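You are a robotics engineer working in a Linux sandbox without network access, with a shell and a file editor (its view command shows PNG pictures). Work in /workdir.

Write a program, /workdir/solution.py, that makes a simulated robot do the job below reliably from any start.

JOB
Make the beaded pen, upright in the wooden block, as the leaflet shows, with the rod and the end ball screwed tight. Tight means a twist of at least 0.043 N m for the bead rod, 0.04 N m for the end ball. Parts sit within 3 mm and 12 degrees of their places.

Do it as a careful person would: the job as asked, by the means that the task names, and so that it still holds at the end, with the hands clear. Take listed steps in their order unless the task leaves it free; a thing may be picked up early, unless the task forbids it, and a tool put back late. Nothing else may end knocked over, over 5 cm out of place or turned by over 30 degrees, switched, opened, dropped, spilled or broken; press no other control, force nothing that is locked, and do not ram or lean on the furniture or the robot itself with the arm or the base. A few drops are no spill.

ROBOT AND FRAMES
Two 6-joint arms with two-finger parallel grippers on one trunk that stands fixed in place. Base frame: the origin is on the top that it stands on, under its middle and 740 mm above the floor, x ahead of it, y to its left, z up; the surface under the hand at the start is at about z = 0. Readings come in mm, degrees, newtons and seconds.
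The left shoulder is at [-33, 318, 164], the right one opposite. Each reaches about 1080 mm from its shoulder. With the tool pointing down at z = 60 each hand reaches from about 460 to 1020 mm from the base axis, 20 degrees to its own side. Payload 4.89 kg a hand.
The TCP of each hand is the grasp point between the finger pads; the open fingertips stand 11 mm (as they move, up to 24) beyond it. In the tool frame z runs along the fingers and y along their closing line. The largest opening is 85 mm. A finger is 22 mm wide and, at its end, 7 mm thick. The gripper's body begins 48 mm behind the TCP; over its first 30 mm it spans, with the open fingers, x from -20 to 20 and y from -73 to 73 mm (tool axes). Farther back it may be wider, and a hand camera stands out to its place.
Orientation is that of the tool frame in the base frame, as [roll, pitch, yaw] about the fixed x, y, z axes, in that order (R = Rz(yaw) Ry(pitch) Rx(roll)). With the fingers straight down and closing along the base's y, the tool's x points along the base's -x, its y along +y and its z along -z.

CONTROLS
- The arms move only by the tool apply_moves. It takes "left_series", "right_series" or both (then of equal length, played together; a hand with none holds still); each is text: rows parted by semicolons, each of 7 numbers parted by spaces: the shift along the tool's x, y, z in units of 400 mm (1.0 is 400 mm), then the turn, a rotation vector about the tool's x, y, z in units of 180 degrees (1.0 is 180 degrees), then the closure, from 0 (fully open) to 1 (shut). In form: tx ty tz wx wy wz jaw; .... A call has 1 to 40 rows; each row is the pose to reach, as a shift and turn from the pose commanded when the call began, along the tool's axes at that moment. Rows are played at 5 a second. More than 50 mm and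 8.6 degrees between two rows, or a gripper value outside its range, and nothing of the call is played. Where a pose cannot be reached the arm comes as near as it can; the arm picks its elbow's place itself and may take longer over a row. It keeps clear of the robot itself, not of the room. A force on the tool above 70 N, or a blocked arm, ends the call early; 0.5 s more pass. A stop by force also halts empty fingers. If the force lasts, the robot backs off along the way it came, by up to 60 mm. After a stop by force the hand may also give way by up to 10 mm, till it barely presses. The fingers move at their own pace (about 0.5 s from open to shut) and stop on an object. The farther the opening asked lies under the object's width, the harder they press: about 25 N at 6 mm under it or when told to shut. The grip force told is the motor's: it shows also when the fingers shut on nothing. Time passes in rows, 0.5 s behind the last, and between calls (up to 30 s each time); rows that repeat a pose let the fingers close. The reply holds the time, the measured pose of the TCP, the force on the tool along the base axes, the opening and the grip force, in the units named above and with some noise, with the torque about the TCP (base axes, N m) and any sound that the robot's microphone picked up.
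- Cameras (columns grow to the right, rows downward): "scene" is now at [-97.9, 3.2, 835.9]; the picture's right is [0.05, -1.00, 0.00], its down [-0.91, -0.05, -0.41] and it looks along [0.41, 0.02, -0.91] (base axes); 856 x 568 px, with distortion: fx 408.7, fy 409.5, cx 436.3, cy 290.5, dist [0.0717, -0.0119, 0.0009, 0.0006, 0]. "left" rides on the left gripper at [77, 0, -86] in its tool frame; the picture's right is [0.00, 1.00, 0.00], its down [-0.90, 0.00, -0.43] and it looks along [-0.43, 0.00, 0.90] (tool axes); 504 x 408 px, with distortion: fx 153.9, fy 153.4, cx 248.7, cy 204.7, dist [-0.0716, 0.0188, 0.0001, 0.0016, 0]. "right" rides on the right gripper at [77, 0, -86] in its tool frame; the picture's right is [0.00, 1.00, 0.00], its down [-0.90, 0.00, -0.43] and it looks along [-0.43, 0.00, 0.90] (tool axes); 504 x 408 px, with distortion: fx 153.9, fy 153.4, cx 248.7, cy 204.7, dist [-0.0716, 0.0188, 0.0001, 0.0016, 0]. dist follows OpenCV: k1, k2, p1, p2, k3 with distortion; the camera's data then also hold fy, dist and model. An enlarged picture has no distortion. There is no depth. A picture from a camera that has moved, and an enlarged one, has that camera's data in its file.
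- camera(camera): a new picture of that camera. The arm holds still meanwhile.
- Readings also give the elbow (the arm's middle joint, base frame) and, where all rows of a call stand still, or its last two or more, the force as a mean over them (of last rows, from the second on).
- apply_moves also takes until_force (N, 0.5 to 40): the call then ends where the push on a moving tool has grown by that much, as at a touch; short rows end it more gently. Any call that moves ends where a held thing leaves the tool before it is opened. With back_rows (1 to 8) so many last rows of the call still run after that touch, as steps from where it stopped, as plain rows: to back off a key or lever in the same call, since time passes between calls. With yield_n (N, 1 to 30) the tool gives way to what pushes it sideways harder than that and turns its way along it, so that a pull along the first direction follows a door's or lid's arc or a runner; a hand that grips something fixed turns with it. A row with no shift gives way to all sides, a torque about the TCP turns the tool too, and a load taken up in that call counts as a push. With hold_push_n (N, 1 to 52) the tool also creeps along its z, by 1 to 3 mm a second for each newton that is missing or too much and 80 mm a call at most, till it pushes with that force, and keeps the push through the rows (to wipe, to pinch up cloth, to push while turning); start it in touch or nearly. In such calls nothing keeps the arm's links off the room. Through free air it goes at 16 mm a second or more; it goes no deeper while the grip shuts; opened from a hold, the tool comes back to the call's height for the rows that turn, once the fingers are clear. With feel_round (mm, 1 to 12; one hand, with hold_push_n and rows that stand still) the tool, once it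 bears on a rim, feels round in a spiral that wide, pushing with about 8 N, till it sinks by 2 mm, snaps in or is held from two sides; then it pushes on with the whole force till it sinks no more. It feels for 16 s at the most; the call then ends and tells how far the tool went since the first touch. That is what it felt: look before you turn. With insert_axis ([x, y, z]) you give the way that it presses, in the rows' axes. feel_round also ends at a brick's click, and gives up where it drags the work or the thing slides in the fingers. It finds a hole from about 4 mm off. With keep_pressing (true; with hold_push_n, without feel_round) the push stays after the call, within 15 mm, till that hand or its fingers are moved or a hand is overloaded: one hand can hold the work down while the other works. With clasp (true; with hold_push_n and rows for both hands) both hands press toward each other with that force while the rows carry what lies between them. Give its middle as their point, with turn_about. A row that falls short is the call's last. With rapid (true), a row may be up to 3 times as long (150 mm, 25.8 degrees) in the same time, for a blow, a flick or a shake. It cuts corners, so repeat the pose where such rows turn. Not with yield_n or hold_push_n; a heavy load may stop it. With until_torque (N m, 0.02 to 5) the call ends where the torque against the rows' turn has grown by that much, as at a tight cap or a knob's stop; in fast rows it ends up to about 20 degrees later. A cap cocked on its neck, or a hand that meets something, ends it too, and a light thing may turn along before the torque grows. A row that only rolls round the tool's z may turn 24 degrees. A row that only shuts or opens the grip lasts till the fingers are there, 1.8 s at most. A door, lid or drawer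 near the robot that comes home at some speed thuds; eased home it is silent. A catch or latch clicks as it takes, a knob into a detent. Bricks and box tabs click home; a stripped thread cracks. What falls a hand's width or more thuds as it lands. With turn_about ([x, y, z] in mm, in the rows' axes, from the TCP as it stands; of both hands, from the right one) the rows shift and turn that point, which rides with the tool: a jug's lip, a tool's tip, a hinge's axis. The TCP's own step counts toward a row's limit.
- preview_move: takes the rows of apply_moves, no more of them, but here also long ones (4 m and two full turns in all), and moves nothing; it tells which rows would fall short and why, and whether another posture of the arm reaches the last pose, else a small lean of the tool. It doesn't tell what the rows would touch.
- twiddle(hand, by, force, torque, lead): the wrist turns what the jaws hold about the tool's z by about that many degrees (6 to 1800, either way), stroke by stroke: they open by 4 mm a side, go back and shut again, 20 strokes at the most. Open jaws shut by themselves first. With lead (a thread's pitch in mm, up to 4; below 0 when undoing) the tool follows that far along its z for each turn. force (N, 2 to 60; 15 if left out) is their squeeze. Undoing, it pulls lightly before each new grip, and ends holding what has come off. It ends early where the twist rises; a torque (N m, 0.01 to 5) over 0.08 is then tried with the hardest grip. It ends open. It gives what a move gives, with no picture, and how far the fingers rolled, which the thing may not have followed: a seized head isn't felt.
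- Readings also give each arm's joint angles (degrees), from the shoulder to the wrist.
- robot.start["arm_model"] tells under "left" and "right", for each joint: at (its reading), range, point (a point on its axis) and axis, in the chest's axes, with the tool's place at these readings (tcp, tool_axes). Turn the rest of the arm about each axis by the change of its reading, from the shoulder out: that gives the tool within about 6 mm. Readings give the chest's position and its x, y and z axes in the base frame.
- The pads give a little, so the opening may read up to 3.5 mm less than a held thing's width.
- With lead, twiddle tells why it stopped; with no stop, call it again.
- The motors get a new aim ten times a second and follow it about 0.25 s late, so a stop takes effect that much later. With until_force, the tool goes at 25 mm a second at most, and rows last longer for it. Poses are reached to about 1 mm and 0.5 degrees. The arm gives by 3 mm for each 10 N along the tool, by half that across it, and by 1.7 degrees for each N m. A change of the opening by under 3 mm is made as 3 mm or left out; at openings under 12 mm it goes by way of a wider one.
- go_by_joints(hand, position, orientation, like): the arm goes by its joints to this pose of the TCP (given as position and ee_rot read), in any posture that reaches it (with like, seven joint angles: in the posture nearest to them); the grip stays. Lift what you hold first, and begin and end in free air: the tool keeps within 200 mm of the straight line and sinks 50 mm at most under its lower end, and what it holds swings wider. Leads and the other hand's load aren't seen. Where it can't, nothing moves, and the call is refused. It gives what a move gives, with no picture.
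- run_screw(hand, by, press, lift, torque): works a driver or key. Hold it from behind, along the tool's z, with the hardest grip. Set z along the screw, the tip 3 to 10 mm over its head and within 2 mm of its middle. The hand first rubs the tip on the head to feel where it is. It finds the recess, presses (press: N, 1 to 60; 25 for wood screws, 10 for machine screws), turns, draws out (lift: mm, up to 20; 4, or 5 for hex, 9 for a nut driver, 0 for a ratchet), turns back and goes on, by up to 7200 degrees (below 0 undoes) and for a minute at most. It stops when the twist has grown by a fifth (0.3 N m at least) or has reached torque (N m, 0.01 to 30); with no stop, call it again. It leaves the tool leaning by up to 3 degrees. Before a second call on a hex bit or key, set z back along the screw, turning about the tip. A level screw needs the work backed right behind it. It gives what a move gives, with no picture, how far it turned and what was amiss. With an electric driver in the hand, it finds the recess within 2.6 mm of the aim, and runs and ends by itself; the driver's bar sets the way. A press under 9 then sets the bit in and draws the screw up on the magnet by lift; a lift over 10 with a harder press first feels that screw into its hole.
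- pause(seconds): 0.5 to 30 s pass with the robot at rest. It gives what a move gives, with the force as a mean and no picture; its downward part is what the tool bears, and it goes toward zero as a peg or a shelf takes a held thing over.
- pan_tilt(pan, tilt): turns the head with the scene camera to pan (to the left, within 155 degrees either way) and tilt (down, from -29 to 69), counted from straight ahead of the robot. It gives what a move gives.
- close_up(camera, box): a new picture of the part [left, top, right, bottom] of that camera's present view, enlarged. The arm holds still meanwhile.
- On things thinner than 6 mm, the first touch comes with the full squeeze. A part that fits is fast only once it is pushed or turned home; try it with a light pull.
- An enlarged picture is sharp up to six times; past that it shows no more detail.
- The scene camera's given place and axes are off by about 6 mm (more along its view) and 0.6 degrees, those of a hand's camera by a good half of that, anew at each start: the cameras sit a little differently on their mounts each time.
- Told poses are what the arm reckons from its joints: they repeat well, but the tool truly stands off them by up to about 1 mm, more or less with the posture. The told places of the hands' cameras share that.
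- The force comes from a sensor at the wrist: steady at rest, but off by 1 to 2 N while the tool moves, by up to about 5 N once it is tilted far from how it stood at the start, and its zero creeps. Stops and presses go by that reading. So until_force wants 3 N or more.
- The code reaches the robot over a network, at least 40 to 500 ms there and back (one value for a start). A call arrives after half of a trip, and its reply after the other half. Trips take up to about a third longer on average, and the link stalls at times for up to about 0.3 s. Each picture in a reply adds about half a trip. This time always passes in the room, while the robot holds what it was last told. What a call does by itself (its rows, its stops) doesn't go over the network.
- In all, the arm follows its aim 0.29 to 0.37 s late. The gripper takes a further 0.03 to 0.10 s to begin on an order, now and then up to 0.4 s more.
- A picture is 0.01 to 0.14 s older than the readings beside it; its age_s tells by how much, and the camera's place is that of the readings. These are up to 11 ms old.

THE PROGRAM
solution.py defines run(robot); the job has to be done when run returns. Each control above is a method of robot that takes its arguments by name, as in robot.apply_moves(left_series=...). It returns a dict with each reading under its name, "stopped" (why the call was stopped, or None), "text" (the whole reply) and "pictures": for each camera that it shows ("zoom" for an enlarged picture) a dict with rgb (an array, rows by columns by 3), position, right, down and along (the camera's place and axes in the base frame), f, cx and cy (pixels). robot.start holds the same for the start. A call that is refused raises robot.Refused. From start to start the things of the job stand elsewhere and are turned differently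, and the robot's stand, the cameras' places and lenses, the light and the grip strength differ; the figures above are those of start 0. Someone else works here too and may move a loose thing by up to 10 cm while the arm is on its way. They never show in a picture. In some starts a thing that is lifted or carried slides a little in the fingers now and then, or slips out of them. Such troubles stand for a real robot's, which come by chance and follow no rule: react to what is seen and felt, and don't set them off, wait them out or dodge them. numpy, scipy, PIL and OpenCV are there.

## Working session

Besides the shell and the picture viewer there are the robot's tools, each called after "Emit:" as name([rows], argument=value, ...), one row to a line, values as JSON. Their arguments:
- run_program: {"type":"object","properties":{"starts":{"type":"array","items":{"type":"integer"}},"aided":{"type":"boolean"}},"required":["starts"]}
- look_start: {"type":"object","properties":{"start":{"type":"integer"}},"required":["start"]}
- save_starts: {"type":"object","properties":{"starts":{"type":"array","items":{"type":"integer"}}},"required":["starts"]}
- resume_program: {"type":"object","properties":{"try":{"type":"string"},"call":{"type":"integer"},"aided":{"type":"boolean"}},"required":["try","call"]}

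Start 0 reads:
time: 0.0
left_position: [384.8, -57.5, 294.9]
left_ee_rot: [180.0, 0.0, -179.9]
left_contact_force: [0.0, 0.0, 0.0]
left_torque: [0.0, 0.0, 0.0]
left_opening: 85.2
left_gripper_force: 0.1
left_joint angles: [42.4, 9.8, 0.0, 86.9, 96.7, 90.0, 42.4]
left_elbow: [109.1, 366.0, 582.9]
right_position: [447.2, -532.9, 277.4]
right_ee_rot: [-180.0, 0.0, -180.0]
right_contact_force: [0.0, 0.0, 0.0]
right_torque: [0.0, 0.0, 0.0]
right_opening: 85.2
right_gripper_force: 0.2
right_joint angles: [-35.7, -14.7, 0.0, 112.8, 98.1, 90.0, -35.7]
right_elbow: [-23.1, -352.0, 574.9]
chest position: [-0.1, 0.2, 164.1]
chest axes: [[1.0, 0.0004, 0.0], [-0.0004, 1.0, 0.0], [0.0, 0.0, 1.0]]
head pan, tilt: [3.0, 65.7]
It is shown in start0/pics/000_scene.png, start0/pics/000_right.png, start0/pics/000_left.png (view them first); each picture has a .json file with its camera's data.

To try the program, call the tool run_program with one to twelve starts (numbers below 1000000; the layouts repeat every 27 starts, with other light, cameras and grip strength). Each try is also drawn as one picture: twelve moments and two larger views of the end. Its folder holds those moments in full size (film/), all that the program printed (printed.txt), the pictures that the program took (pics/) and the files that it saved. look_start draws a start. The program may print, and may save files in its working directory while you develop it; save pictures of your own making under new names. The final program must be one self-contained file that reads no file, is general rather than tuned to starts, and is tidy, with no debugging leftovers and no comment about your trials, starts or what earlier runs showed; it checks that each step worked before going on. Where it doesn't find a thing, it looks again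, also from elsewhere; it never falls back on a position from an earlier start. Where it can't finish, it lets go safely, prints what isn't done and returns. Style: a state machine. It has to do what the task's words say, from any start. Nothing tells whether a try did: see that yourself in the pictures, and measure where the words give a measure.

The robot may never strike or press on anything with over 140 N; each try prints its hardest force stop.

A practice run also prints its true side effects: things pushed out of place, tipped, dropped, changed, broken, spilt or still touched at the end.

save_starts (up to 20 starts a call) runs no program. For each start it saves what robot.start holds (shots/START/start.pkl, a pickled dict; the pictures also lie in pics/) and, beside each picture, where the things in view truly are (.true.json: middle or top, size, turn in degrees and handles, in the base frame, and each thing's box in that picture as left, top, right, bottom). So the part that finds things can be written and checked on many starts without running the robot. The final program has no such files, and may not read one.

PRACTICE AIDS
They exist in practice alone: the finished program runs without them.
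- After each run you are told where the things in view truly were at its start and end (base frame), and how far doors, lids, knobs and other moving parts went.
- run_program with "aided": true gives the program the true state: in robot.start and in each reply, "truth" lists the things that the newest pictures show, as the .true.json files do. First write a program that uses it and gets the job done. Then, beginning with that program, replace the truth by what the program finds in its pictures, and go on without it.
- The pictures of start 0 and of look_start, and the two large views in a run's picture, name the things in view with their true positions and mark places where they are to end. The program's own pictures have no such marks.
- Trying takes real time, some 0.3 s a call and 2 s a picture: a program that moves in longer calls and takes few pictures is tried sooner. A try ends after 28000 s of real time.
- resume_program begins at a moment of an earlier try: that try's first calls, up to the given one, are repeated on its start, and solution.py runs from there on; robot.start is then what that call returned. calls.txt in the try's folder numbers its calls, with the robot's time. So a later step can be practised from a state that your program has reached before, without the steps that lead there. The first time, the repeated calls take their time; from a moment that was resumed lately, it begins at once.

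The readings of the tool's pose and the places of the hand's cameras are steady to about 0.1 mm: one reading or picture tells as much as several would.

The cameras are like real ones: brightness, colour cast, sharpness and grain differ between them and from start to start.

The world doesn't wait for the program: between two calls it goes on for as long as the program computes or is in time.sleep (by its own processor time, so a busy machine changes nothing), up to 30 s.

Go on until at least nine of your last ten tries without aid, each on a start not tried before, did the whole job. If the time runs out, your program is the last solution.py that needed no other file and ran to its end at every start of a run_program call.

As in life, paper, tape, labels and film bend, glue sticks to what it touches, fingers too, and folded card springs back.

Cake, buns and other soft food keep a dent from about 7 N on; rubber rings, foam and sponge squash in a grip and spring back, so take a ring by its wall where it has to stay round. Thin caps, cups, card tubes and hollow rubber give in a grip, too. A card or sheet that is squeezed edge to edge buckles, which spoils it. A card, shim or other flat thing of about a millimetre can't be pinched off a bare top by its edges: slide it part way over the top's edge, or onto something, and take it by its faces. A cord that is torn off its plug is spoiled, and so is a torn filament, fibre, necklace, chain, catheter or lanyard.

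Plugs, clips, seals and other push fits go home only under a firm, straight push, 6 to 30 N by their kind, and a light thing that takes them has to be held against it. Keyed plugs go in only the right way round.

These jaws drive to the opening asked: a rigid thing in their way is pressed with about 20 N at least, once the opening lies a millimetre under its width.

```bash
cd /workdir; ls -laR . | head -50; for f in start0/pics/*.json; do echo $f; cat $f; echo; done; nproc; python3 -V
```

```text
.:
total 16
drwxr-xr-x  4 agent agent 4096 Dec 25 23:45 .
drwxr-xr-x 22 root  root  4096 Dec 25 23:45 ..
drwxr-xr-x  2 agent agent 4096 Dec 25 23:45 pics
drwxr-xr-x  3 agent agent 4096 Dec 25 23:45 start0

./pics:
total 8
drwxr-xr-x 2 agent agent 4096 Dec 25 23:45 .
drwxr-xr-x 4 agent agent 4096 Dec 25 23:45 ..

./start0:
total 12
drwxr-xr-x 3 agent agent 4096 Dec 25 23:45 .
drwxr-xr-x 4 agent agent 4096 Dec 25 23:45 ..
drwxr-xr-x 2 agent agent 4096 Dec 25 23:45 pics

./start0/pics:
total 1292
drwxr-xr-x 2 agent agent   4096 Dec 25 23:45 .
drwxr-xr-x 3 agent agent   4096 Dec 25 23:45 ..
-rw-r--r-- 1 agent agent    270 Jan  1  1970 000_left.json
-rw-r--r-- 1 agent agent 307756 Jan  1  1970 000_left.png
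-rw-r--r-- 1 agent agent    270 Jan  1  1970 000_right.json
-rw-r--r-- 1 agent agent 302936 Jan  1  1970 000_right.png
-rw-r--r-- 1 agent agent    271 Jan  1  1970 000_scene.json
-rw-r--r-- 1 agent agent 687783 Jan  1  1970 000_scene.png
start0/pics/000_left.json
{"position": [307.9, -57.3, 380.0], "right": [-0.0016, 1.0, 0.0007], "down": [0.9027, 0.0011, 0.4303], "along": [0.4303, 0.0013, -0.9027], "f": 153.9, "cx": 248.7, "cy": 204.7, "fy": 153.4, "dist": [-0.0716, 0.0188, 0.0001, 0.0016, 0], "model": "radial", "age_s": 0.032}
start0/pics/000_right.json
{"position": [370.6, -533.4, 363.9], "right": [-0.001, 1.0, 0.0015], "down": [0.9031, 0.0003, 0.4294], "along": [0.4294, 0.0018, -0.9031], "f": 153.9, "cx": 248.7, "cy": 204.7, "fy": 153.4, "dist": [-0.0716, 0.0188, 0.0001, 0.0016, 0], "model": "radial", "age_s": 0.045}
start0/pics/000_scene.json
{"position": [-97.9, 3.2, 835.9], "right": [0.0522, -0.9986, 0.0], "down": [-0.9103, -0.0476, -0.4111], "along": [0.4106, 0.0215, -0.9116], "f": 408.7, "cx": 436.3, "cy": 290.5, "fy": 409.5, "dist": [0.0717, -0.0119, 0.0009, 0.0006, 0], "model": "radial", "age_s": 0.043}
2
Python 3.13.15
```

View /workdir/start0/pics/000_scene.png

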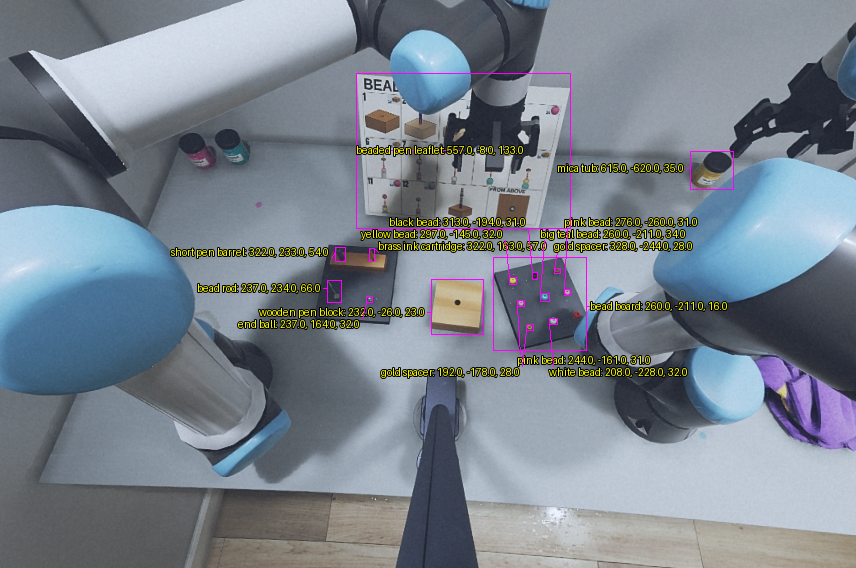

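View /workdir/start0/pics/000_right.png

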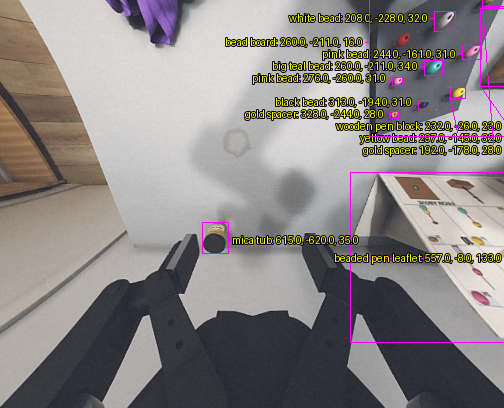

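View /workdir/start0/pics/000_left.png

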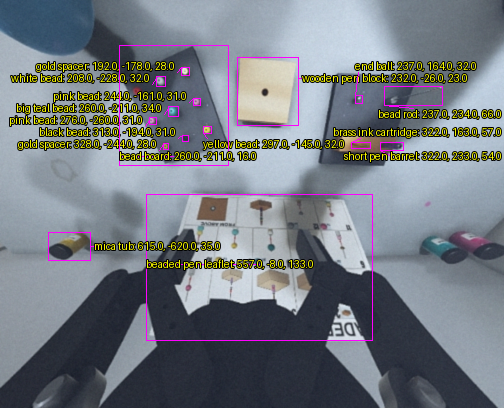

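Emit:
save_starts(starts=[0,1,2,3,4,5,6,7,8,9,10,11,12,13,14,15,16,17,18,19])

```text
shots/0: start.pkl, pics/000_scene.true.json, pics/000_right.true.json, pics/000_left.true.json
shots/1: start.pkl, pics/000_scene.true.json, pics/000_right.true.json, pics/000_left.true.json
shots/2: start.pkl, pics/000_scene.true.json, pics/000_right.true.json, pics/000_left.true.json
shots/3: start.pkl, pics/000_scene.true.json, pics/000_right.true.json, pics/000_left.true.json
shots/4: start.pkl, pics/000_scene.true.json, pics/000_right.true.json, pics/000_left.true.json
shots/5: start.pkl, pics/000_scene.true.json, pics/000_right.true.json, pics/000_left.true.json
shots/6: start.pkl, pics/000_scene.true.json, pics/000_right.true.json, pics/000_left.true.json
shots/7: start.pkl, pics/000_scene.true.json, pics/000_right.true.json, pics/000_left.true.json
shots/8: start.pkl, pics/000_scene.true.json, pics/000_right.true.json, pics/000_left.true.json
shots/9: start.pkl, pics/000_scene.true.json, pics/000_right.true.json, pics/000_left.true.json
shots/10: start.pkl, pics/000_scene.true.json, pics/000_right.true.json, pics/000_left.true.json
shots/11: start.pkl, pics/000_scene.true.json, pics/000_right.true.json, pics/000_left.true.json
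shots/12: start.pkl, pics/000_scene.true.json, pics/000_right.true.json, pics/000_left.true.json
shots/13: start.pkl, pics/000_scene.true.json, pics/000_right.true.json, pics/000_left.true.json
shots/14: start.pkl, pics/000_scene.true.json, pics/000_right.true.json, pics/000_left.true.json
shots/15: start.pkl, pics/000_scene.true.json, pics/000_right.true.json, pics/000_left.true.json
shots/16: start.pkl, pics/000_scene.true.json, pics/000_right.true.json, pics/000_left.true.json
shots/17: start.pkl, pics/000_scene.true.json, pics/000_right.true.json, pics/000_left.true.json
shots/18: start.pkl, pics/000_scene.true.json, pics/000_right.true.json, pics/000_left.true.json
shots/19: start.pkl, pics/000_scene.true.json, pics/000_right.true.json, pics/000_left.true.json
```

Emit:
look_start(start=1)

```text
time: 0.0
left_position: [560.1, 26.6, 351.3]
left_ee_rot: [179.8, 0.0, 179.8]
left_contact_force: [0.0, 0.0, 0.0]
left_torque: [0.0, 0.0, 0.0]
left_opening: 85.1
left_gripper_force: 0.1
left_joint angles: [26.1, 18.0, 0.0, 68.3, 86.3, 90.1, 25.9]
left_elbow: [175.0, 356.1, 568.1]
right_position: [519.6, -419.3, 354.1]
right_ee_rot: [-180.0, 0.0, 180.0]
right_contact_force: [0.0, 0.0, 0.0]
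right_torque: [0.0, 0.0, 0.0]
right_opening: 85.1
right_gripper_force: 0.1
right_joint angles: [-16.9, -7.1, 0.0, 95.6, 88.5, 90.0, -16.9]
right_elbow: [12.0, -398.0, 585.9]
chest position: [0.1, -0.1, 164.1]
chest axes: [[1.0, 0.0, 0.0], [0.0, 1.0, 0.0], [0.0, 0.0, 1.0]]
head pan, tilt: [14.0, 67.6]
pictures: runs/002_start1/pics/000_scene.png, runs/002_start1/pics/000_right.png, runs/002_start1/pics/000_left.png
```

```bash
cd /workdir; ls -R shots/0 runs; cat shots/0/pics/000_scene.true.json; echo; python3 -c "
import pickle
s=pickle.load(open('shots/0/start.pkl','rb'))
for k,v in s.items():
    if k=='pictures':
        for c,p in v.items(): print(c,{a:(b.shape if a=='rgb' else b) for a,b in p.items()})
    else: print(k,repr(v))
"; pip list 2>/dev/null; free -g
```

```text
runs:
002_start1

runs/002_start1:
pics

runs/002_start1/pics:
000_left.json
000_left.png
000_right.json
000_right.png
000_scene.json
000_scene.png

shots/0:
pics
start.pkl

shots/0/pics:
000_left.json
000_left.png
000_left.true.json
000_right.json
000_right.png
000_right.true.json
000_scene.json
000_scene.png
000_scene.true.json
{"time_s": 0.0, "things": [{"name": "wooden pen block", "centre": [232.0, -26.0, 23.0], "size": [100.0, 100.0, 46.0], "yaw": -94.0, "tilt": 0, "foot_top_z": [0.0, 46.0], "box": [431, 279, 483, 334]}, {"name": "short pen barrel", "centre": [322.0, 233.0, 54.0], "size": [12.0, 12.0, 71.0], "yaw": -91.0, "tilt": 0, "foot_top_z": [18.0, 89.0], "box": [335, 247, 345, 261]}, {"name": "brass ink cartridge", "centre": [322.0, 163.0, 57.0], "size": [4.0, 4.0, 78.0], "yaw": -91.0, "tilt": 2, "foot_top_z": [18.0, 96.0], "box": [369, 248, 374, 261]}, {"name": "pink bead", "centre": [244.0, -161.0, 31.0], "size": [11.0, 11.0, 10.0], "yaw": -72.0, "tilt": 0, "foot_top_z": [26.0, 37.0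], "box": [517, 300, 524, 306]}, {"name": "gold spacer", "centre": [328.0, -244.0, 28.0], "size": [11.0, 11.0, 4.0], "yaw": -72.0, "tilt": 0, "foot_top_z": [26.0, 31.0], "box": [554, 268, 560, 273]}, {"name": "white bead", "centre": [208.0, -228.0, 32.0], "size": [13.0, 13.0, 12.0], "yaw": -72.0, "tilt": 0, "foot_top_z": [26.0, 39.0], "box": [549, 318, 557, 324]}, {"name": "big teal bead", "centre": [260.0, -211.0, 34.0], "size": [17.0, 17.0, 16.0], "yaw": -72.0, "tilt": 0, "foot_top_z": [26.0, 42.0], "box": [540, 293, 549, 301]}, {"name": "yellow bead", "centre": [297.0, -145.0, 32.0], "size": [13.0, 13.0, 12.0], "yaw": -72.0, "tilt": 0, "foot_top_z": [26.0, 39.0], "box": [509, 277, 516, 284]}, {"name": "gold spacer", "centre": [192.0, -178.0, 28.0], "size": [11.0, 11.0, 4.0], "yaw": -72.0, "tilt": 0, "foot_top_z": [26.0, 31.0], "box": [526, 324, 533, 330]}, {"name": "pink bead", "centre": [276.0, -260.0, 31.0], "size": [11.0, 11.0, 10.0], "yaw": -72.0, "tilt": 0, "foot_top_z": [26.0, 37.0], "box": [564, 289, 570, 295]}, {"name": "bead rod", "centre": [237.0, 234.0, 66.0], "size": [12.0, 12.0, 96.0], "yaw": -91.0, "tilt": 0, "foot_top_z": [18.0, 114.0], "box": [327, 280, 341, 302]}, {"name": "end ball", "centre": [237.0, 164.0, 32.0], "size": [12.0, 12.0, 11.0], "yaw": -91.0, "tilt": 0, "foot_top_z": [26.0, 37.0], "box": [366, 296, 372, 302]}, {"name": "beaded pen leaflet", "centre": [557.0, -8.0, 133.0], "size": [420.0, 193.0, 265.0], "yaw": -92.0, "tilt": 0, "foot_top_z": [0.0, 265.0], "box": [356, 73, 570, 228]}, {"name": "black bead", "centre": [313.0, -194.0, 31.0], "size": [11.0, 11.0, 10.0], "yaw": -72.0, "tilt": 0, "foot_top_z": [26.0, 37.0], "box": [532, 272, 537, 279]}, {"name": "mica tub", "centre": [615.0, -620.0, 35.0], "size": [54.0, 54.0, 70.0], "yaw": -74.0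, "tilt": 0, "foot_top_z": [0.0, 70.0], "box": [690, 151, 733, 189]}, {"name": "bead board", "centre": [260.0, -211.0, 16.0], "size": [160.0, 180.0, 31.0], "yaw": -72.0, "tilt": 0, "foot_top_z": [0.0, 31.0], "box": [493, 257, 586, 350]}]}
stopped None
text 'time: 0.0\nleft_position: [384.8, -57.5, 294.9]\nleft_ee_rot: [180.0, 0.0, -179.9]\nleft_contact_force: [0.0, 0.0, 0.0]\nleft_torque: [0.0, 0.0, 0.0]\nleft_opening: 85.2\nleft_gripper_force: 0.1\nleft_joint angles: [42.4, 9.8, 0.0, 86.9, 96.7, 90.0, 42.4]\nleft_elbow: [109.1, 366.0, 582.9]\nright_position: [447.2, -532.9, 277.4]\nright_ee_rot: [-180.0, 0.0, -180.0]\nright_contact_force: [0.0, 0.0, 0.0]\nright_torque: [0.0, 0.0, 0.0]\nright_opening: 85.2\nright_gripper_force: 0.2\nright_joint angles: [-35.7, -14.7, 0.0, 112.8, 98.1, 90.0, -35.7]\nright_elbow: [-23.1, -352.0, 574.9]\nchest position: [-0.1, 0.2, 164.1]\nchest axes: [[1.0, 0.0004, 0.0], [-0.0004, 1.0, 0.0], [0.0, 0.0, 1.0]]\nhead pan, tilt: [3.0, 65.7]'
time 0.0
left_position [384.8, -57.5, 294.9]
left_ee_rot [180.0, 0.0, -179.9]
left_contact_force [0.0, 0.0, 0.0]
left_torque [0.0, 0.0, 0.0]
left_opening 85.2
left_gripper_force 0.1
left_joint angles [42.4, 9.8, 0.0, 86.9, 96.7, 90.0, 42.4]
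left_elbow [109.1, 366.0, 582.9]
right_position [447.2, -532.9, 277.4]
right_ee_rot [-180.0, 0.0, -180.0]
right_contact_force [0.0, 0.0, 0.0]
right_torque [0.0, 0.0, 0.0]
right_opening 85.2
right_gripper_force 0.2
right_joint angles [-35.7, -14.7, 0.0, 112.8, 98.1, 90.0, -35.7]
right_elbow [-23.1, -352.0, 574.9]
chest position [-0.1, 0.2, 164.1]
chest axes [[1.0, 0.0004, 0.0], [-0.0004, 1.0, 0.0], [0.0, 0.0, 1.0]]
head pan, tilt [3.0, 65.7]
scene {'position': array([-97.9,   3.2, 835.9]), 'right': array([ 0.0522, -0.9986,  0.    ]), 'down': array([-0.9103, -0.0476, -0.4111]), 'along': array([ 0.4106,  0.0215, -0.9116]), 'f': 408.7, 'cx': 436.3, 'cy': 290.5, 'fy': 409.5, 'dist': array([ 0.0717, -0.0119,  0.0009,  0.0006,  0.    ]), 'model': 'radial', 'age_s': 0.043, 'rgb': (568, 856, 3)}
right {'position': array([ 370.6, -533.4,  363.9]), 'right': array([-0.001 ,  1.    ,  0.0015]), 'down': array([9.031e-01, 3.000e-04, 4.294e-01]), 'along': array([ 0.4294,  0.0018, -0.9031]), 'f': 153.9, 'cx': 248.7, 'cy': 204.7, 'fy': 153.4, 'dist': array([-0.0716,  0.0188,  0.0001,  0.0016,  0.    ]), 'model': 'radial', 'age_s': 0.045, 'rgb': (408, 504, 3)}
left {'position': array([307.9, -57.3, 380. ]), 'right': array([-1.6e-03,  1.0e+00,  7.0e-04]), 'down': array([0.9027, 0.0011, 0.4303]), 'along': array([ 0.4303,  0.0013, -0.9027]), 'f': 153.9, 'cx': 248.7, 'cy': 204.7, 'fy': 153.4, 'dist': array([-0.0716,  0.0188,  0.0001,  0.0016,  0.    ]), 'model': 'radial', 'age_s': 0.032, 'rgb': (408, 504, 3)}
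arm_model {'left': {'at': [42.37, 9.82, 0.0, 86.9, 96.73, 90.01, 42.41], 'range': [[-170.0, 170.0], [-95.0, 112.0], [0.0, 0.0], [2.0, 164.0], [-66.0, 273.0], [-170.0, 170.0], [-175.0, 175.0]], 'point': [[60.0, 420.0, 0.0], [-33.0, 318.0, 0.0], [-33.0, 318.0, 0.0], [108.8, 366.0, 418.8], [396.4, 103.6, 372.9], [310.9, 9.8, 372.9], [384.8, -57.6, 273.0]], 'axis': [[0.0, 0.0, -1.0], [0.6739, 0.7388, 0.0], [0.0, 0.0, 0.0], [0.6739, 0.7388, 0.0], [-0.6739, -0.7388, 0.0], [0.7388, -0.6739, 0.0002], [-0.0003, 0.0, 1.0]], 'slides': [False, False, False, False, False, False, False], 'tcp': [384.8, -57.6, 130.9], 'tool_axes': [[-1.0, -0.0008, -0.0003], [-0.0008, 1.0, 0.0], [0.0003, 0.0, -1.0]]}, 'right': {'at': [-35.7, -14.67, 0.0, 112.84, 98.12, 89.98, -35.72], 'range': [[-170.0, 170.0], [-95.0, 112.0], [0.0, 0.0], [2.0, 164.0], [-66.0, 273.0], [-170.0, 170.0], [-175.0, 175.0]], 'point': [[60.0, -420.0, 0.0], [140.5, -307.9, 0.0], [140.5, -307.9, 0.0], [-23.3, -351.5, 411.2], [291.8, -577.9, 355.4], [365.9, -474.8, 355.4], [447.0, -533.1, 255.4]], 'axis': [[0.0, 0.0, 1.0], [0.5835, 0.8121, 0.0], [0.0, 0.0, 0.0], [0.5835, 0.8121, 0.0], [-0.5835, -0.8121, 0.0], [-0.8121, 0.5835, 0.0009], [-0.0005, 0.0008, -1.0]], 'slides': [False, False, False, False, False, False, False], 'tcp': [447.0, -533.0, 113.3], 'tool_axes': [[-1.0, -0.0003, 0.0005], [-0.0003, 1.0, 0.0008], [-0.0005, 0.0008, -1.0]]}}
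               total        used        free      shared  buff/cache   available
Mem:               3           0           3           0           0           3
Swap:              0           0           0
```

View /workdir/runs/002_start1/pics/000_scene.png

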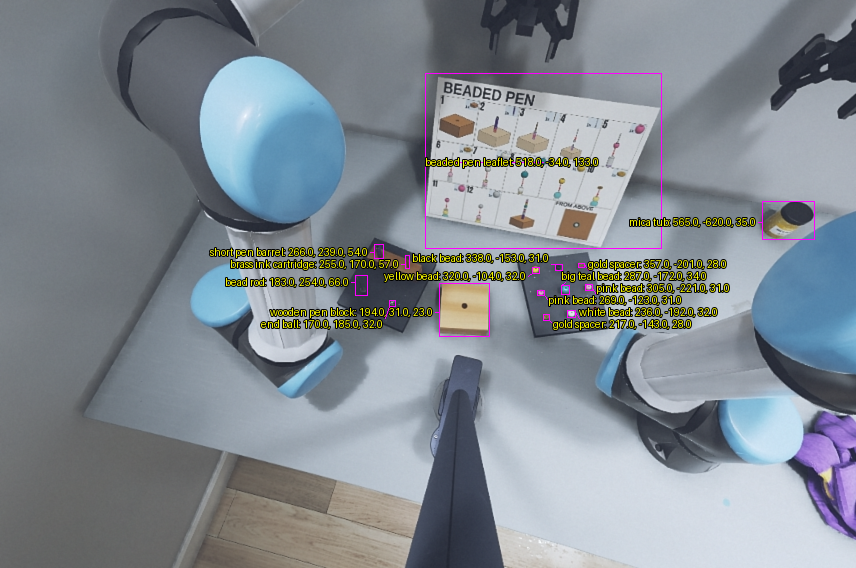

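```bash
cd /workdir; cat > solution.py <<'E'
import numpy as np
def run(robot):
    for box in ([420,65,670,250],[425,90,545,170],[530,95,660,180],[420,135,545,225],[510,150,640,250],[330,230,440,340],[510,240,630,345],[430,275,500,345]):
        r=robot.close_up(camera='scene',box=box)
        p=r['pictures']['zoom']
        print({k:(v.shape if k=='rgb' else v) for k,v in p.items()})
    print(r['text'])
    print(dir(robot))
E
python3 - <<'E'
import json,glob
for s in range(20):
    th={}
    for c in ('scene','left','right'):
        for t in json.load(open(f'shots/{s}/pics/000_{c}.true.json'))['things']:
            th[(t['name'],tuple(t['centre']))]=t
    print(s,' | '.join(f"{k[0]} {[int(a) for a in k[1]]} {t['yaw']:.0f}" for k,t in th.items() if k[0] in('wooden pen block','bead board','bead rod','short pen barrel','beaded pen leaflet','end ball','brass ink cartridge')))
    print('    ',sorted(k[0] for k in th if k[0] not in('wooden pen block','bead board','bead rod','short pen barrel','beaded pen leaflet','end ball','brass ink cartridge')))
E
```

```text
0 wooden pen block [232, -26, 23] -94 | short pen barrel [322, 233, 54] -91 | brass ink cartridge [322, 163, 57] -91 | bead rod [237, 234, 66] -91 | end ball [237, 164, 32] -91 | beaded pen leaflet [557, -8, 133] -92 | bead board [260, -211, 16] -72
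     ['big teal bead', 'black bead', 'gold spacer', 'gold spacer', 'mica tub', 'pink bead', 'pink bead', 'white bead', 'yellow bead']
1 wooden pen block [194, 31, 23] -80 | short pen barrel [266, 239, 54] -100 | brass ink cartridge [255, 170, 57] -100 | bead rod [183, 254, 66] -100 | end ball [170, 185, 32] -100 | beaded pen leaflet [518, -34, 133] -89
     ['big teal bead', 'black bead', 'gold spacer', 'gold spacer', 'mica tub', 'pink bead', 'pink bead', 'white bead', 'yellow bead']
2 wooden pen block [171, -177, 23] -95 | short pen barrel [284, 81, 54] -65 | brass ink cartridge [314, 18, 57] -65 | bead rod [207, 45, 66] -65 | end ball [236, -19, 32] -65 | beaded pen leaflet [510, -111, 133] -87
     ['big teal bead', 'gold spacer', 'gold spacer', 'mica tub', 'pen parts board', 'pink bead', 'pink bead', 'purple t-shirt', 'white bead', 'yellow bead']
3 wooden pen block [282, 22, 23] -90 | short pen barrel [388, 286, 54] -104 | brass ink cartridge [372, 218, 57] -104 | bead rod [306, 307, 66] -104 | end ball [289, 239, 32] -104 | beaded pen leaflet [590, 67, 133] -82
     ['big teal bead', 'black bead', 'gold spacer', 'gold spacer', 'mica tub', 'pen parts board', 'pink bead', 'pink bead', 'white bead', 'yellow bead']
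4 wooden pen block [281, 18, 23] -97 | short pen barrel [399, 283, 54] -97 | brass ink cartridge [391, 214, 57] -97 | bead rod [314, 294, 66] -97 | end ball [306, 224, 32] -97 | beaded pen leaflet [617, 88, 133] -91
     ['big teal bead', 'black bead', 'gold spacer', 'gold spacer', 'mica tub', 'pen parts board', 'pink bead', 'pink bead', 'white bead', 'yellow bead']
5 wooden pen block [252, -99, 23] -115 | short pen barrel [314, 132, 54] -103 | brass ink cartridge [300, 64, 57] -103 | bead rod [231, 151, 66] -103 | end ball [216, 82, 32] -103 | beaded pen leaflet [552, -93, 133] -91
     ['big teal bead', 'black bead', 'gold spacer', 'gold spacer', 'mica tub', 'pen parts board', 'pink bead', 'pink bead', 'white bead', 'yellow bead']
6 wooden pen block [227, -49, 23] -68 | short pen barrel [311, 177, 54] -91 | brass ink cartridge [310, 108, 57] -91 | bead rod [226, 179, 66] -91 | end ball [224, 109, 32] -91 | beaded pen leaflet [542, -53, 133] -84
     ['big teal bead', 'black bead', 'gold spacer', 'gold spacer', 'mica tub', 'pink bead', 'pink bead', 'red bead', 'white bead', 'yellow bead']
7 wooden pen block [265, 52, 23] -112 | short pen barrel [346, 290, 54] -68 | brass ink cartridge [373, 227, 57] -68 | bead rod [267, 258, 66] -68 | end ball [294, 194, 32] -68 | beaded pen leaflet [578, -28, 133] -86
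     ['big teal bead', 'black bead', 'gold spacer', 'gold spacer', 'pen parts board', 'pink bead', 'pink bead', 'red bead', 'white bead', 'yellow bead']
8 wooden pen block [233, -80, 23] -92 | short pen barrel [328, 122, 54] -91 | brass ink cartridge [328, 53, 57] -91 | bead rod [243, 123, 66] -91 | end ball [242, 53, 32] -91 | beaded pen leaflet [543, -144, 133] -93
     ['big teal bead', 'black bead', 'gold spacer', 'gold spacer', 'mica tub', 'pen parts board', 'pink bead', 'pink bead', 'white bead', 'yellow bead']
9 wooden pen block [166, -103, 23] -75 | short pen barrel [267, 143, 54] -94 | brass ink cartridge [263, 74, 57] -94 | bead rod [182, 149, 66] -94 | end ball [177, 80, 32] -94 | beaded pen leaflet [475, -112, 133] -92
     ['big teal bead', 'black bead', 'gold spacer', 'gold spacer', 'mica tub', 'pen parts board', 'pink bead', 'pink bead', 'white bead', 'yellow bead']
10 wooden pen block [284, 22, 23] -109 | short pen barrel [390, 223, 54] -98 | brass ink cartridge [381, 155, 57] -98 | bead rod [306, 235, 66] -98 | end ball [296, 166, 32] -98 | beaded pen leaflet [610, 69, 133] -92
     ['big teal bead', 'black bead', 'gold spacer', 'gold spacer', 'mica tub', 'pen parts board', 'pink bead', 'pink bead', 'white bead', 'yellow bead']
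11 wooden pen block [239, -89, 23] -86 | short pen barrel [339, 176, 54] -76 | brass ink cartridge [356, 109, 57] -76 | bead rod [256, 156, 66] -76 | end ball [273, 88, 32] -76 | beaded pen leaflet [565, 85, 133] -88
     ['big teal bead', 'black bead', 'gold spacer', 'gold spacer', 'mica tub', 'pink bead', 'pink bead', 'red bead', 'white bead', 'yellow bead']
12 wooden pen block [165, -7, 23] -97 | short pen barrel [307, 241, 54] -87 | brass ink cartridge [312, 172, 57] -87 | bead rod [222, 237, 66] -87 | end ball [226, 167, 32] -87 | beaded pen leaflet [495, -85, 133] -93 | bead board [241, -219, 16] -103
     ['big teal bead', 'black bead', 'gold spacer', 'gold spacer', 'mica tub', 'pink bead', 'pink bead', 'white bead', 'yellow bead']
13 wooden pen block [156, -40, 23] -71 | short pen barrel [225, 186, 54] -83 | brass ink cartridge [235, 117, 57] -83 | bead rod [141, 175, 66] -83 | end ball [150, 106, 32] -83 | beaded pen leaflet [457, -64, 133] -87 | bead board [241, -200, 16] -90
     ['big teal bead', 'black bead', 'gold spacer', 'gold spacer', 'mica tub', 'pink bead', 'pink bead', 'white bead', 'yellow bead']
14 wooden pen block [302, 36, 23] -93 | short pen barrel [396, 273, 54] -92 | brass ink cartridge [394, 204, 57] -92 | bead rod [311, 277, 66] -92 | end ball [308, 207, 32] -92 | beaded pen leaflet [597, -66, 133] -94
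     ['big teal bead', 'black bead', 'gold spacer', 'gold spacer', 'mica tub', 'pen parts board', 'pink bead', 'pink bead', 'white bead', 'yellow bead']
15 wooden pen block [216, -62, 23] -98 | short pen barrel [324, 189, 54] -75 | brass ink cartridge [343, 122, 57] -75 | bead rod [242, 167, 66] -75 | end ball [260, 99, 32] -75 | beaded pen leaflet [542, 19, 133] -93 | bead board [311, -252, 16] -101
     ['big teal bead', 'black bead', 'gold spacer', 'gold spacer', 'pen parts board', 'pink bead', 'pink bead', 'white bead', 'yellow bead']
16 wooden pen block [128, -57, 23] -110 | short pen barrel [229, 191, 54] -108 | brass ink cartridge [209, 125, 57] -108 | bead rod [148, 217, 66] -108 | end ball [127, 151, 32] -108 | beaded pen leaflet [441, 1, 133] -83
     ['big teal bead', 'black bead', 'gold spacer', 'gold spacer', 'mica tub', 'pen parts board', 'pink bead', 'pink bead', 'white bead', 'yellow bead']
17 wooden pen block [234, -19, 23] -101 | short pen barrel [325, 259, 54] -74 | brass ink cartridge [345, 192, 57] -74 | bead rod [243, 235, 66] -74 | end ball [263, 168, 32] -74 | beaded pen leaflet [561, -87, 133] -88
     ['big teal bead', 'black bead', 'gold spacer', 'gold spacer', 'mica tub', 'pen parts board', 'pink bead', 'pink bead', 'white bead', 'yellow bead']
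18 wooden pen block [205, -47, 23] -94 | short pen barrel [275, 177, 54] -117 | brass ink cartridge [245, 115, 57] -117 | bead rod [199, 215, 66] -117 | end ball [168, 153, 32] -117 | beaded pen leaflet [493, -37, 133] -86 | bead board [251, -252, 16] -113
     ['big teal bead', 'black bead', 'gold spacer', 'gold spacer', 'mica tub', 'pink bead', 'pink bead', 'white bead', 'yellow bead']
19 wooden pen block [297, -113, 23] -83 | short pen barrel [373, 133, 54] -102 | brass ink cartridge [360, 65, 57] -102 | bead rod [290, 150, 66] -102 | end ball [276, 82, 32] -102 | beaded pen leaflet [600, -52, 133] -89
     ['big teal bead', 'gold spacer', 'gold spacer', 'mica tub', 'pen parts board', 'pink bead', 'pink bead', 'purple t-shirt', 'white bead', 'yellow bead']
```

Emit:
run_program(starts=[1], aided=true)

```text
start 1: the program ran to its end; ended at 1 s after 8 calls; force stops 0; side effects: none; picture: runs/003_start1/film.png
truly, at the start (base frame, mm): wooden pen block middle [194.0, 31.0, 23.0], turned -80.0 degrees; short pen barrel middle [266.0, 239.0, 54.0], turned -100.0 degrees; brass ink cartridge middle [255.0, 170.0, 57.0], turned -100.0 degrees; pink bead middle [269.0, -123.0, 31.0], turned -69.0 degrees; gold spacer middle [357.0, -201.0, 28.0], turned -69.0 degrees; white bead middle [236.0, -192.0, 32.0], turned -69.0 degrees; big teal bead middle [287.0, -172.0, 34.0], turned -69.0 degrees; yellow bead middle [320.0, -104.0, 32.0], turned -69.0 degrees; gold spacer middle [217.0, -143.0, 28.0], turned -69.0 degrees; pink bead middle [305.0, -221.0, 31.0], turned -69.0 degrees; bead rod middle [183.0, 254.0, 66.0], turned -100.0 degrees; end ball middle [170.0, 185.0, 32.0], turned -100.0 degrees; beaded pen leaflet middle [518.0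, -34.0, 133.0], turned -89.0 degrees; mica tub middle [565.0, -620.0, 35.0], turned -75.0 degrees; black bead middle [338.0, -153.0, 31.0], turned -69.0 degrees
truly, at the end (base frame, mm): wooden pen block middle [194.0, 31.0, 23.0], turned -80.0 degrees; short pen barrel middle [266.0, 239.0, 54.0], turned -100.0 degrees; brass ink cartridge middle [255.0, 170.0, 57.0], turned -100.0 degrees; pink bead middle [269.0, -123.0, 31.0], turned -69.0 degrees; gold spacer middle [357.0, -201.0, 28.0], turned -69.0 degrees; white bead middle [236.0, -192.0, 32.0], turned -69.0 degrees; big teal bead middle [287.0, -172.0, 34.0], turned -69.0 degrees; yellow bead middle [320.0, -104.0, 32.0], turned -69.0 degrees; gold spacer middle [217.0, -143.0, 28.0], turned -69.0 degrees; pink bead middle [305.0, -221.0, 31.0], turned -69.0 degrees; bead rod middle [183.0, 254.0, 66.0], turned -100.0 degrees; end ball middle [170.0, 185.0, 32.0], turned -100.0 degrees; beaded pen leaflet middle [518.0, -34.0, 133.0], turned -89.0 degrees; mica tub middle [565.0, -620.0, 35.0], turned -75.0 degrees; black bead middle [338.0, -153.0, 31.0], turned -69.0 degrees
[ 0.2411, -0.9705,  0.    ]), 'down': array([-0.8975, -0.2229, -0.3805]), 'along': array([ 0.3693,  0.0917, -0.9248]), 'f': 1262.4, 'cx': 95.3, 'cy': 692.8, 'age_s': 0.021, 'rgb': (569, 856, 3)}
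{'position': array([-101.6,   14.5,  832.3]), 'right': array([ 0.2411, -0.9705,  0.    ]), 'down': array([-0.8975, -0.2229, -0.3805]), 'along': array([ 0.3693,  0.0917, -0.9248]), 'f': 2902.5, 'cx': 81.0, 'cy': 1424.3, 'age_s': 0.038, 'rgb': (569, 856, 3)}
{'position': array([-101.6,   14.5,  832.3]), 'right': array([ 0.2411, -0.9705,  0.    ]), 'down': array([-0.8975, -0.2229, -0.3805]), 'along': array([ 0.3693,  0.0917, -0.9248]), 'f': 2726.1, 'cx': -622.5, 'cy': 1298.4, 'age_s': 0.022, 'rgb': (569, 856, 3)}
{'position': array([-101.6,   14.5,  832.3]), 'right': array([ 0.2411, -0.9705,  0.    ]), 'down': array([-0.8975, -0.2229, -0.3805]), 'along': array([ 0.3693,  0.0917, -0.9248]), 'f': 2575.5, 'cx': 134.8, 'cy': 984.0, 'age_s': 0.026, 'rgb': (569, 856, 3)}
{'position': array([-101.6,   14.5,  832.3]), 'right': array([ 0.2411, -0.9705,  0.    ]), 'down': array([-0.8975, -0.2229, -0.3805]), 'along': array([ 0.3693,  0.0917, -0.9248]), 'f': 2309.9, 'cx': -355.4, 'cy': 797.0, 'age_s': 0.043, 'rgb': (569, 856, 3)}
{'position': array([-101.6,   14.5,  832.3]), 'right': array([ 0.2411, -0.9705,  0.    ]), 'down': array([-0.8975, -0.2229, -0.3805]), 'along': array([ 0.3693,  0.0917, -0.9248]), 'f': 2086.4, 'cx': 692.7, 'cy': 312.7, 'age_s': 0.046, 'rgb': (569, 856, 3)}
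{'position': array([-101.6,   14.5,  832.3]), 'right': array([ 0.2411, -0.9705,  0.    ]), 'down': array([-0.8975, -0.2229, -0.3805]), 'along': array([ 0.3693,  0.0917, -0.9248]), 'f': 2190.8, 'cx': -290.7, 'cy': 273.6, 'age_s': 0.04, 'rgb': (569, 856, 3)}
{'position': array([-101.6,   14.5,  832.3]), 'right': array([ 0.2411, -0.9705,  0.    ]), 'down': array([-0.8975, -0.2229, -0.3805]), 'along': array([ 0.3693,  0.0917, -0.9248]), 'f': 3280.0, 'cx': 194.6, 'cy': 125.7, 'age_s': 0.034, 'rgb': (569, 856, 3)}
8.15 times; it has an f, cx and cy of its own
['Refused', '__class__', '__delattr__', '__dict__', '__dir__', '__doc__', '__eq__', '__firstlineno__', '__format__', '__ge__', '__getattr__', '__getattribute__', '__getstate__', '__gt__', '__hash__', '__init__', '__init_subclass__', '__le__', '__lt__', '__module__', '__ne__', '__new__', '__reduce__', '__reduce_ex__', '__repr__', '__setattr__', '__sizeof__', '__static_attributes__', '__str__', '__subclasshook__', '__weakref__', '_answer', '_n', 'start']
```

```bash
cd /workdir; ls -R runs/003_start1; cat runs/003_start1/calls.txt; cat runs/003_start1/pics/001*.true.json | head -c 600
```

```text
runs/003_start1:
calls.txt
film
film.png
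pics
printed.txt
solution.py

runs/003_start1/film:
00_0s.png
01_0s.png
02_0s.png
03_0s.png
04_0s.png
05_0s.png
06_1s.png
07_1s.png
08_1s.png
09_1s.png
10_1s.png
11_1s.png

runs/003_start1/pics:
000_left.json
000_left.png
000_right.json
000_right.png
000_scene.json
000_scene.png
001_zoom.json
001_zoom.png
002_zoom.json
002_zoom.png
003_zoom.json
003_zoom.png
004_zoom.json
004_zoom.png
005_zoom.json
005_zoom.png
006_zoom.json
006_zoom.png
007_zoom.json
007_zoom.png
008_zoom.json
008_zoom.png
1 0.1 s close_up
2 0.2 s close_up
3 0.4 s close_up
4 0.6 s close_up
5 0.7 s close_up
6 0.9 s close_up
7 1.0 s close_up
8 1.2 s close_upcat: 'runs/003_start1/pics/001*.true.json': No such file or directory
```

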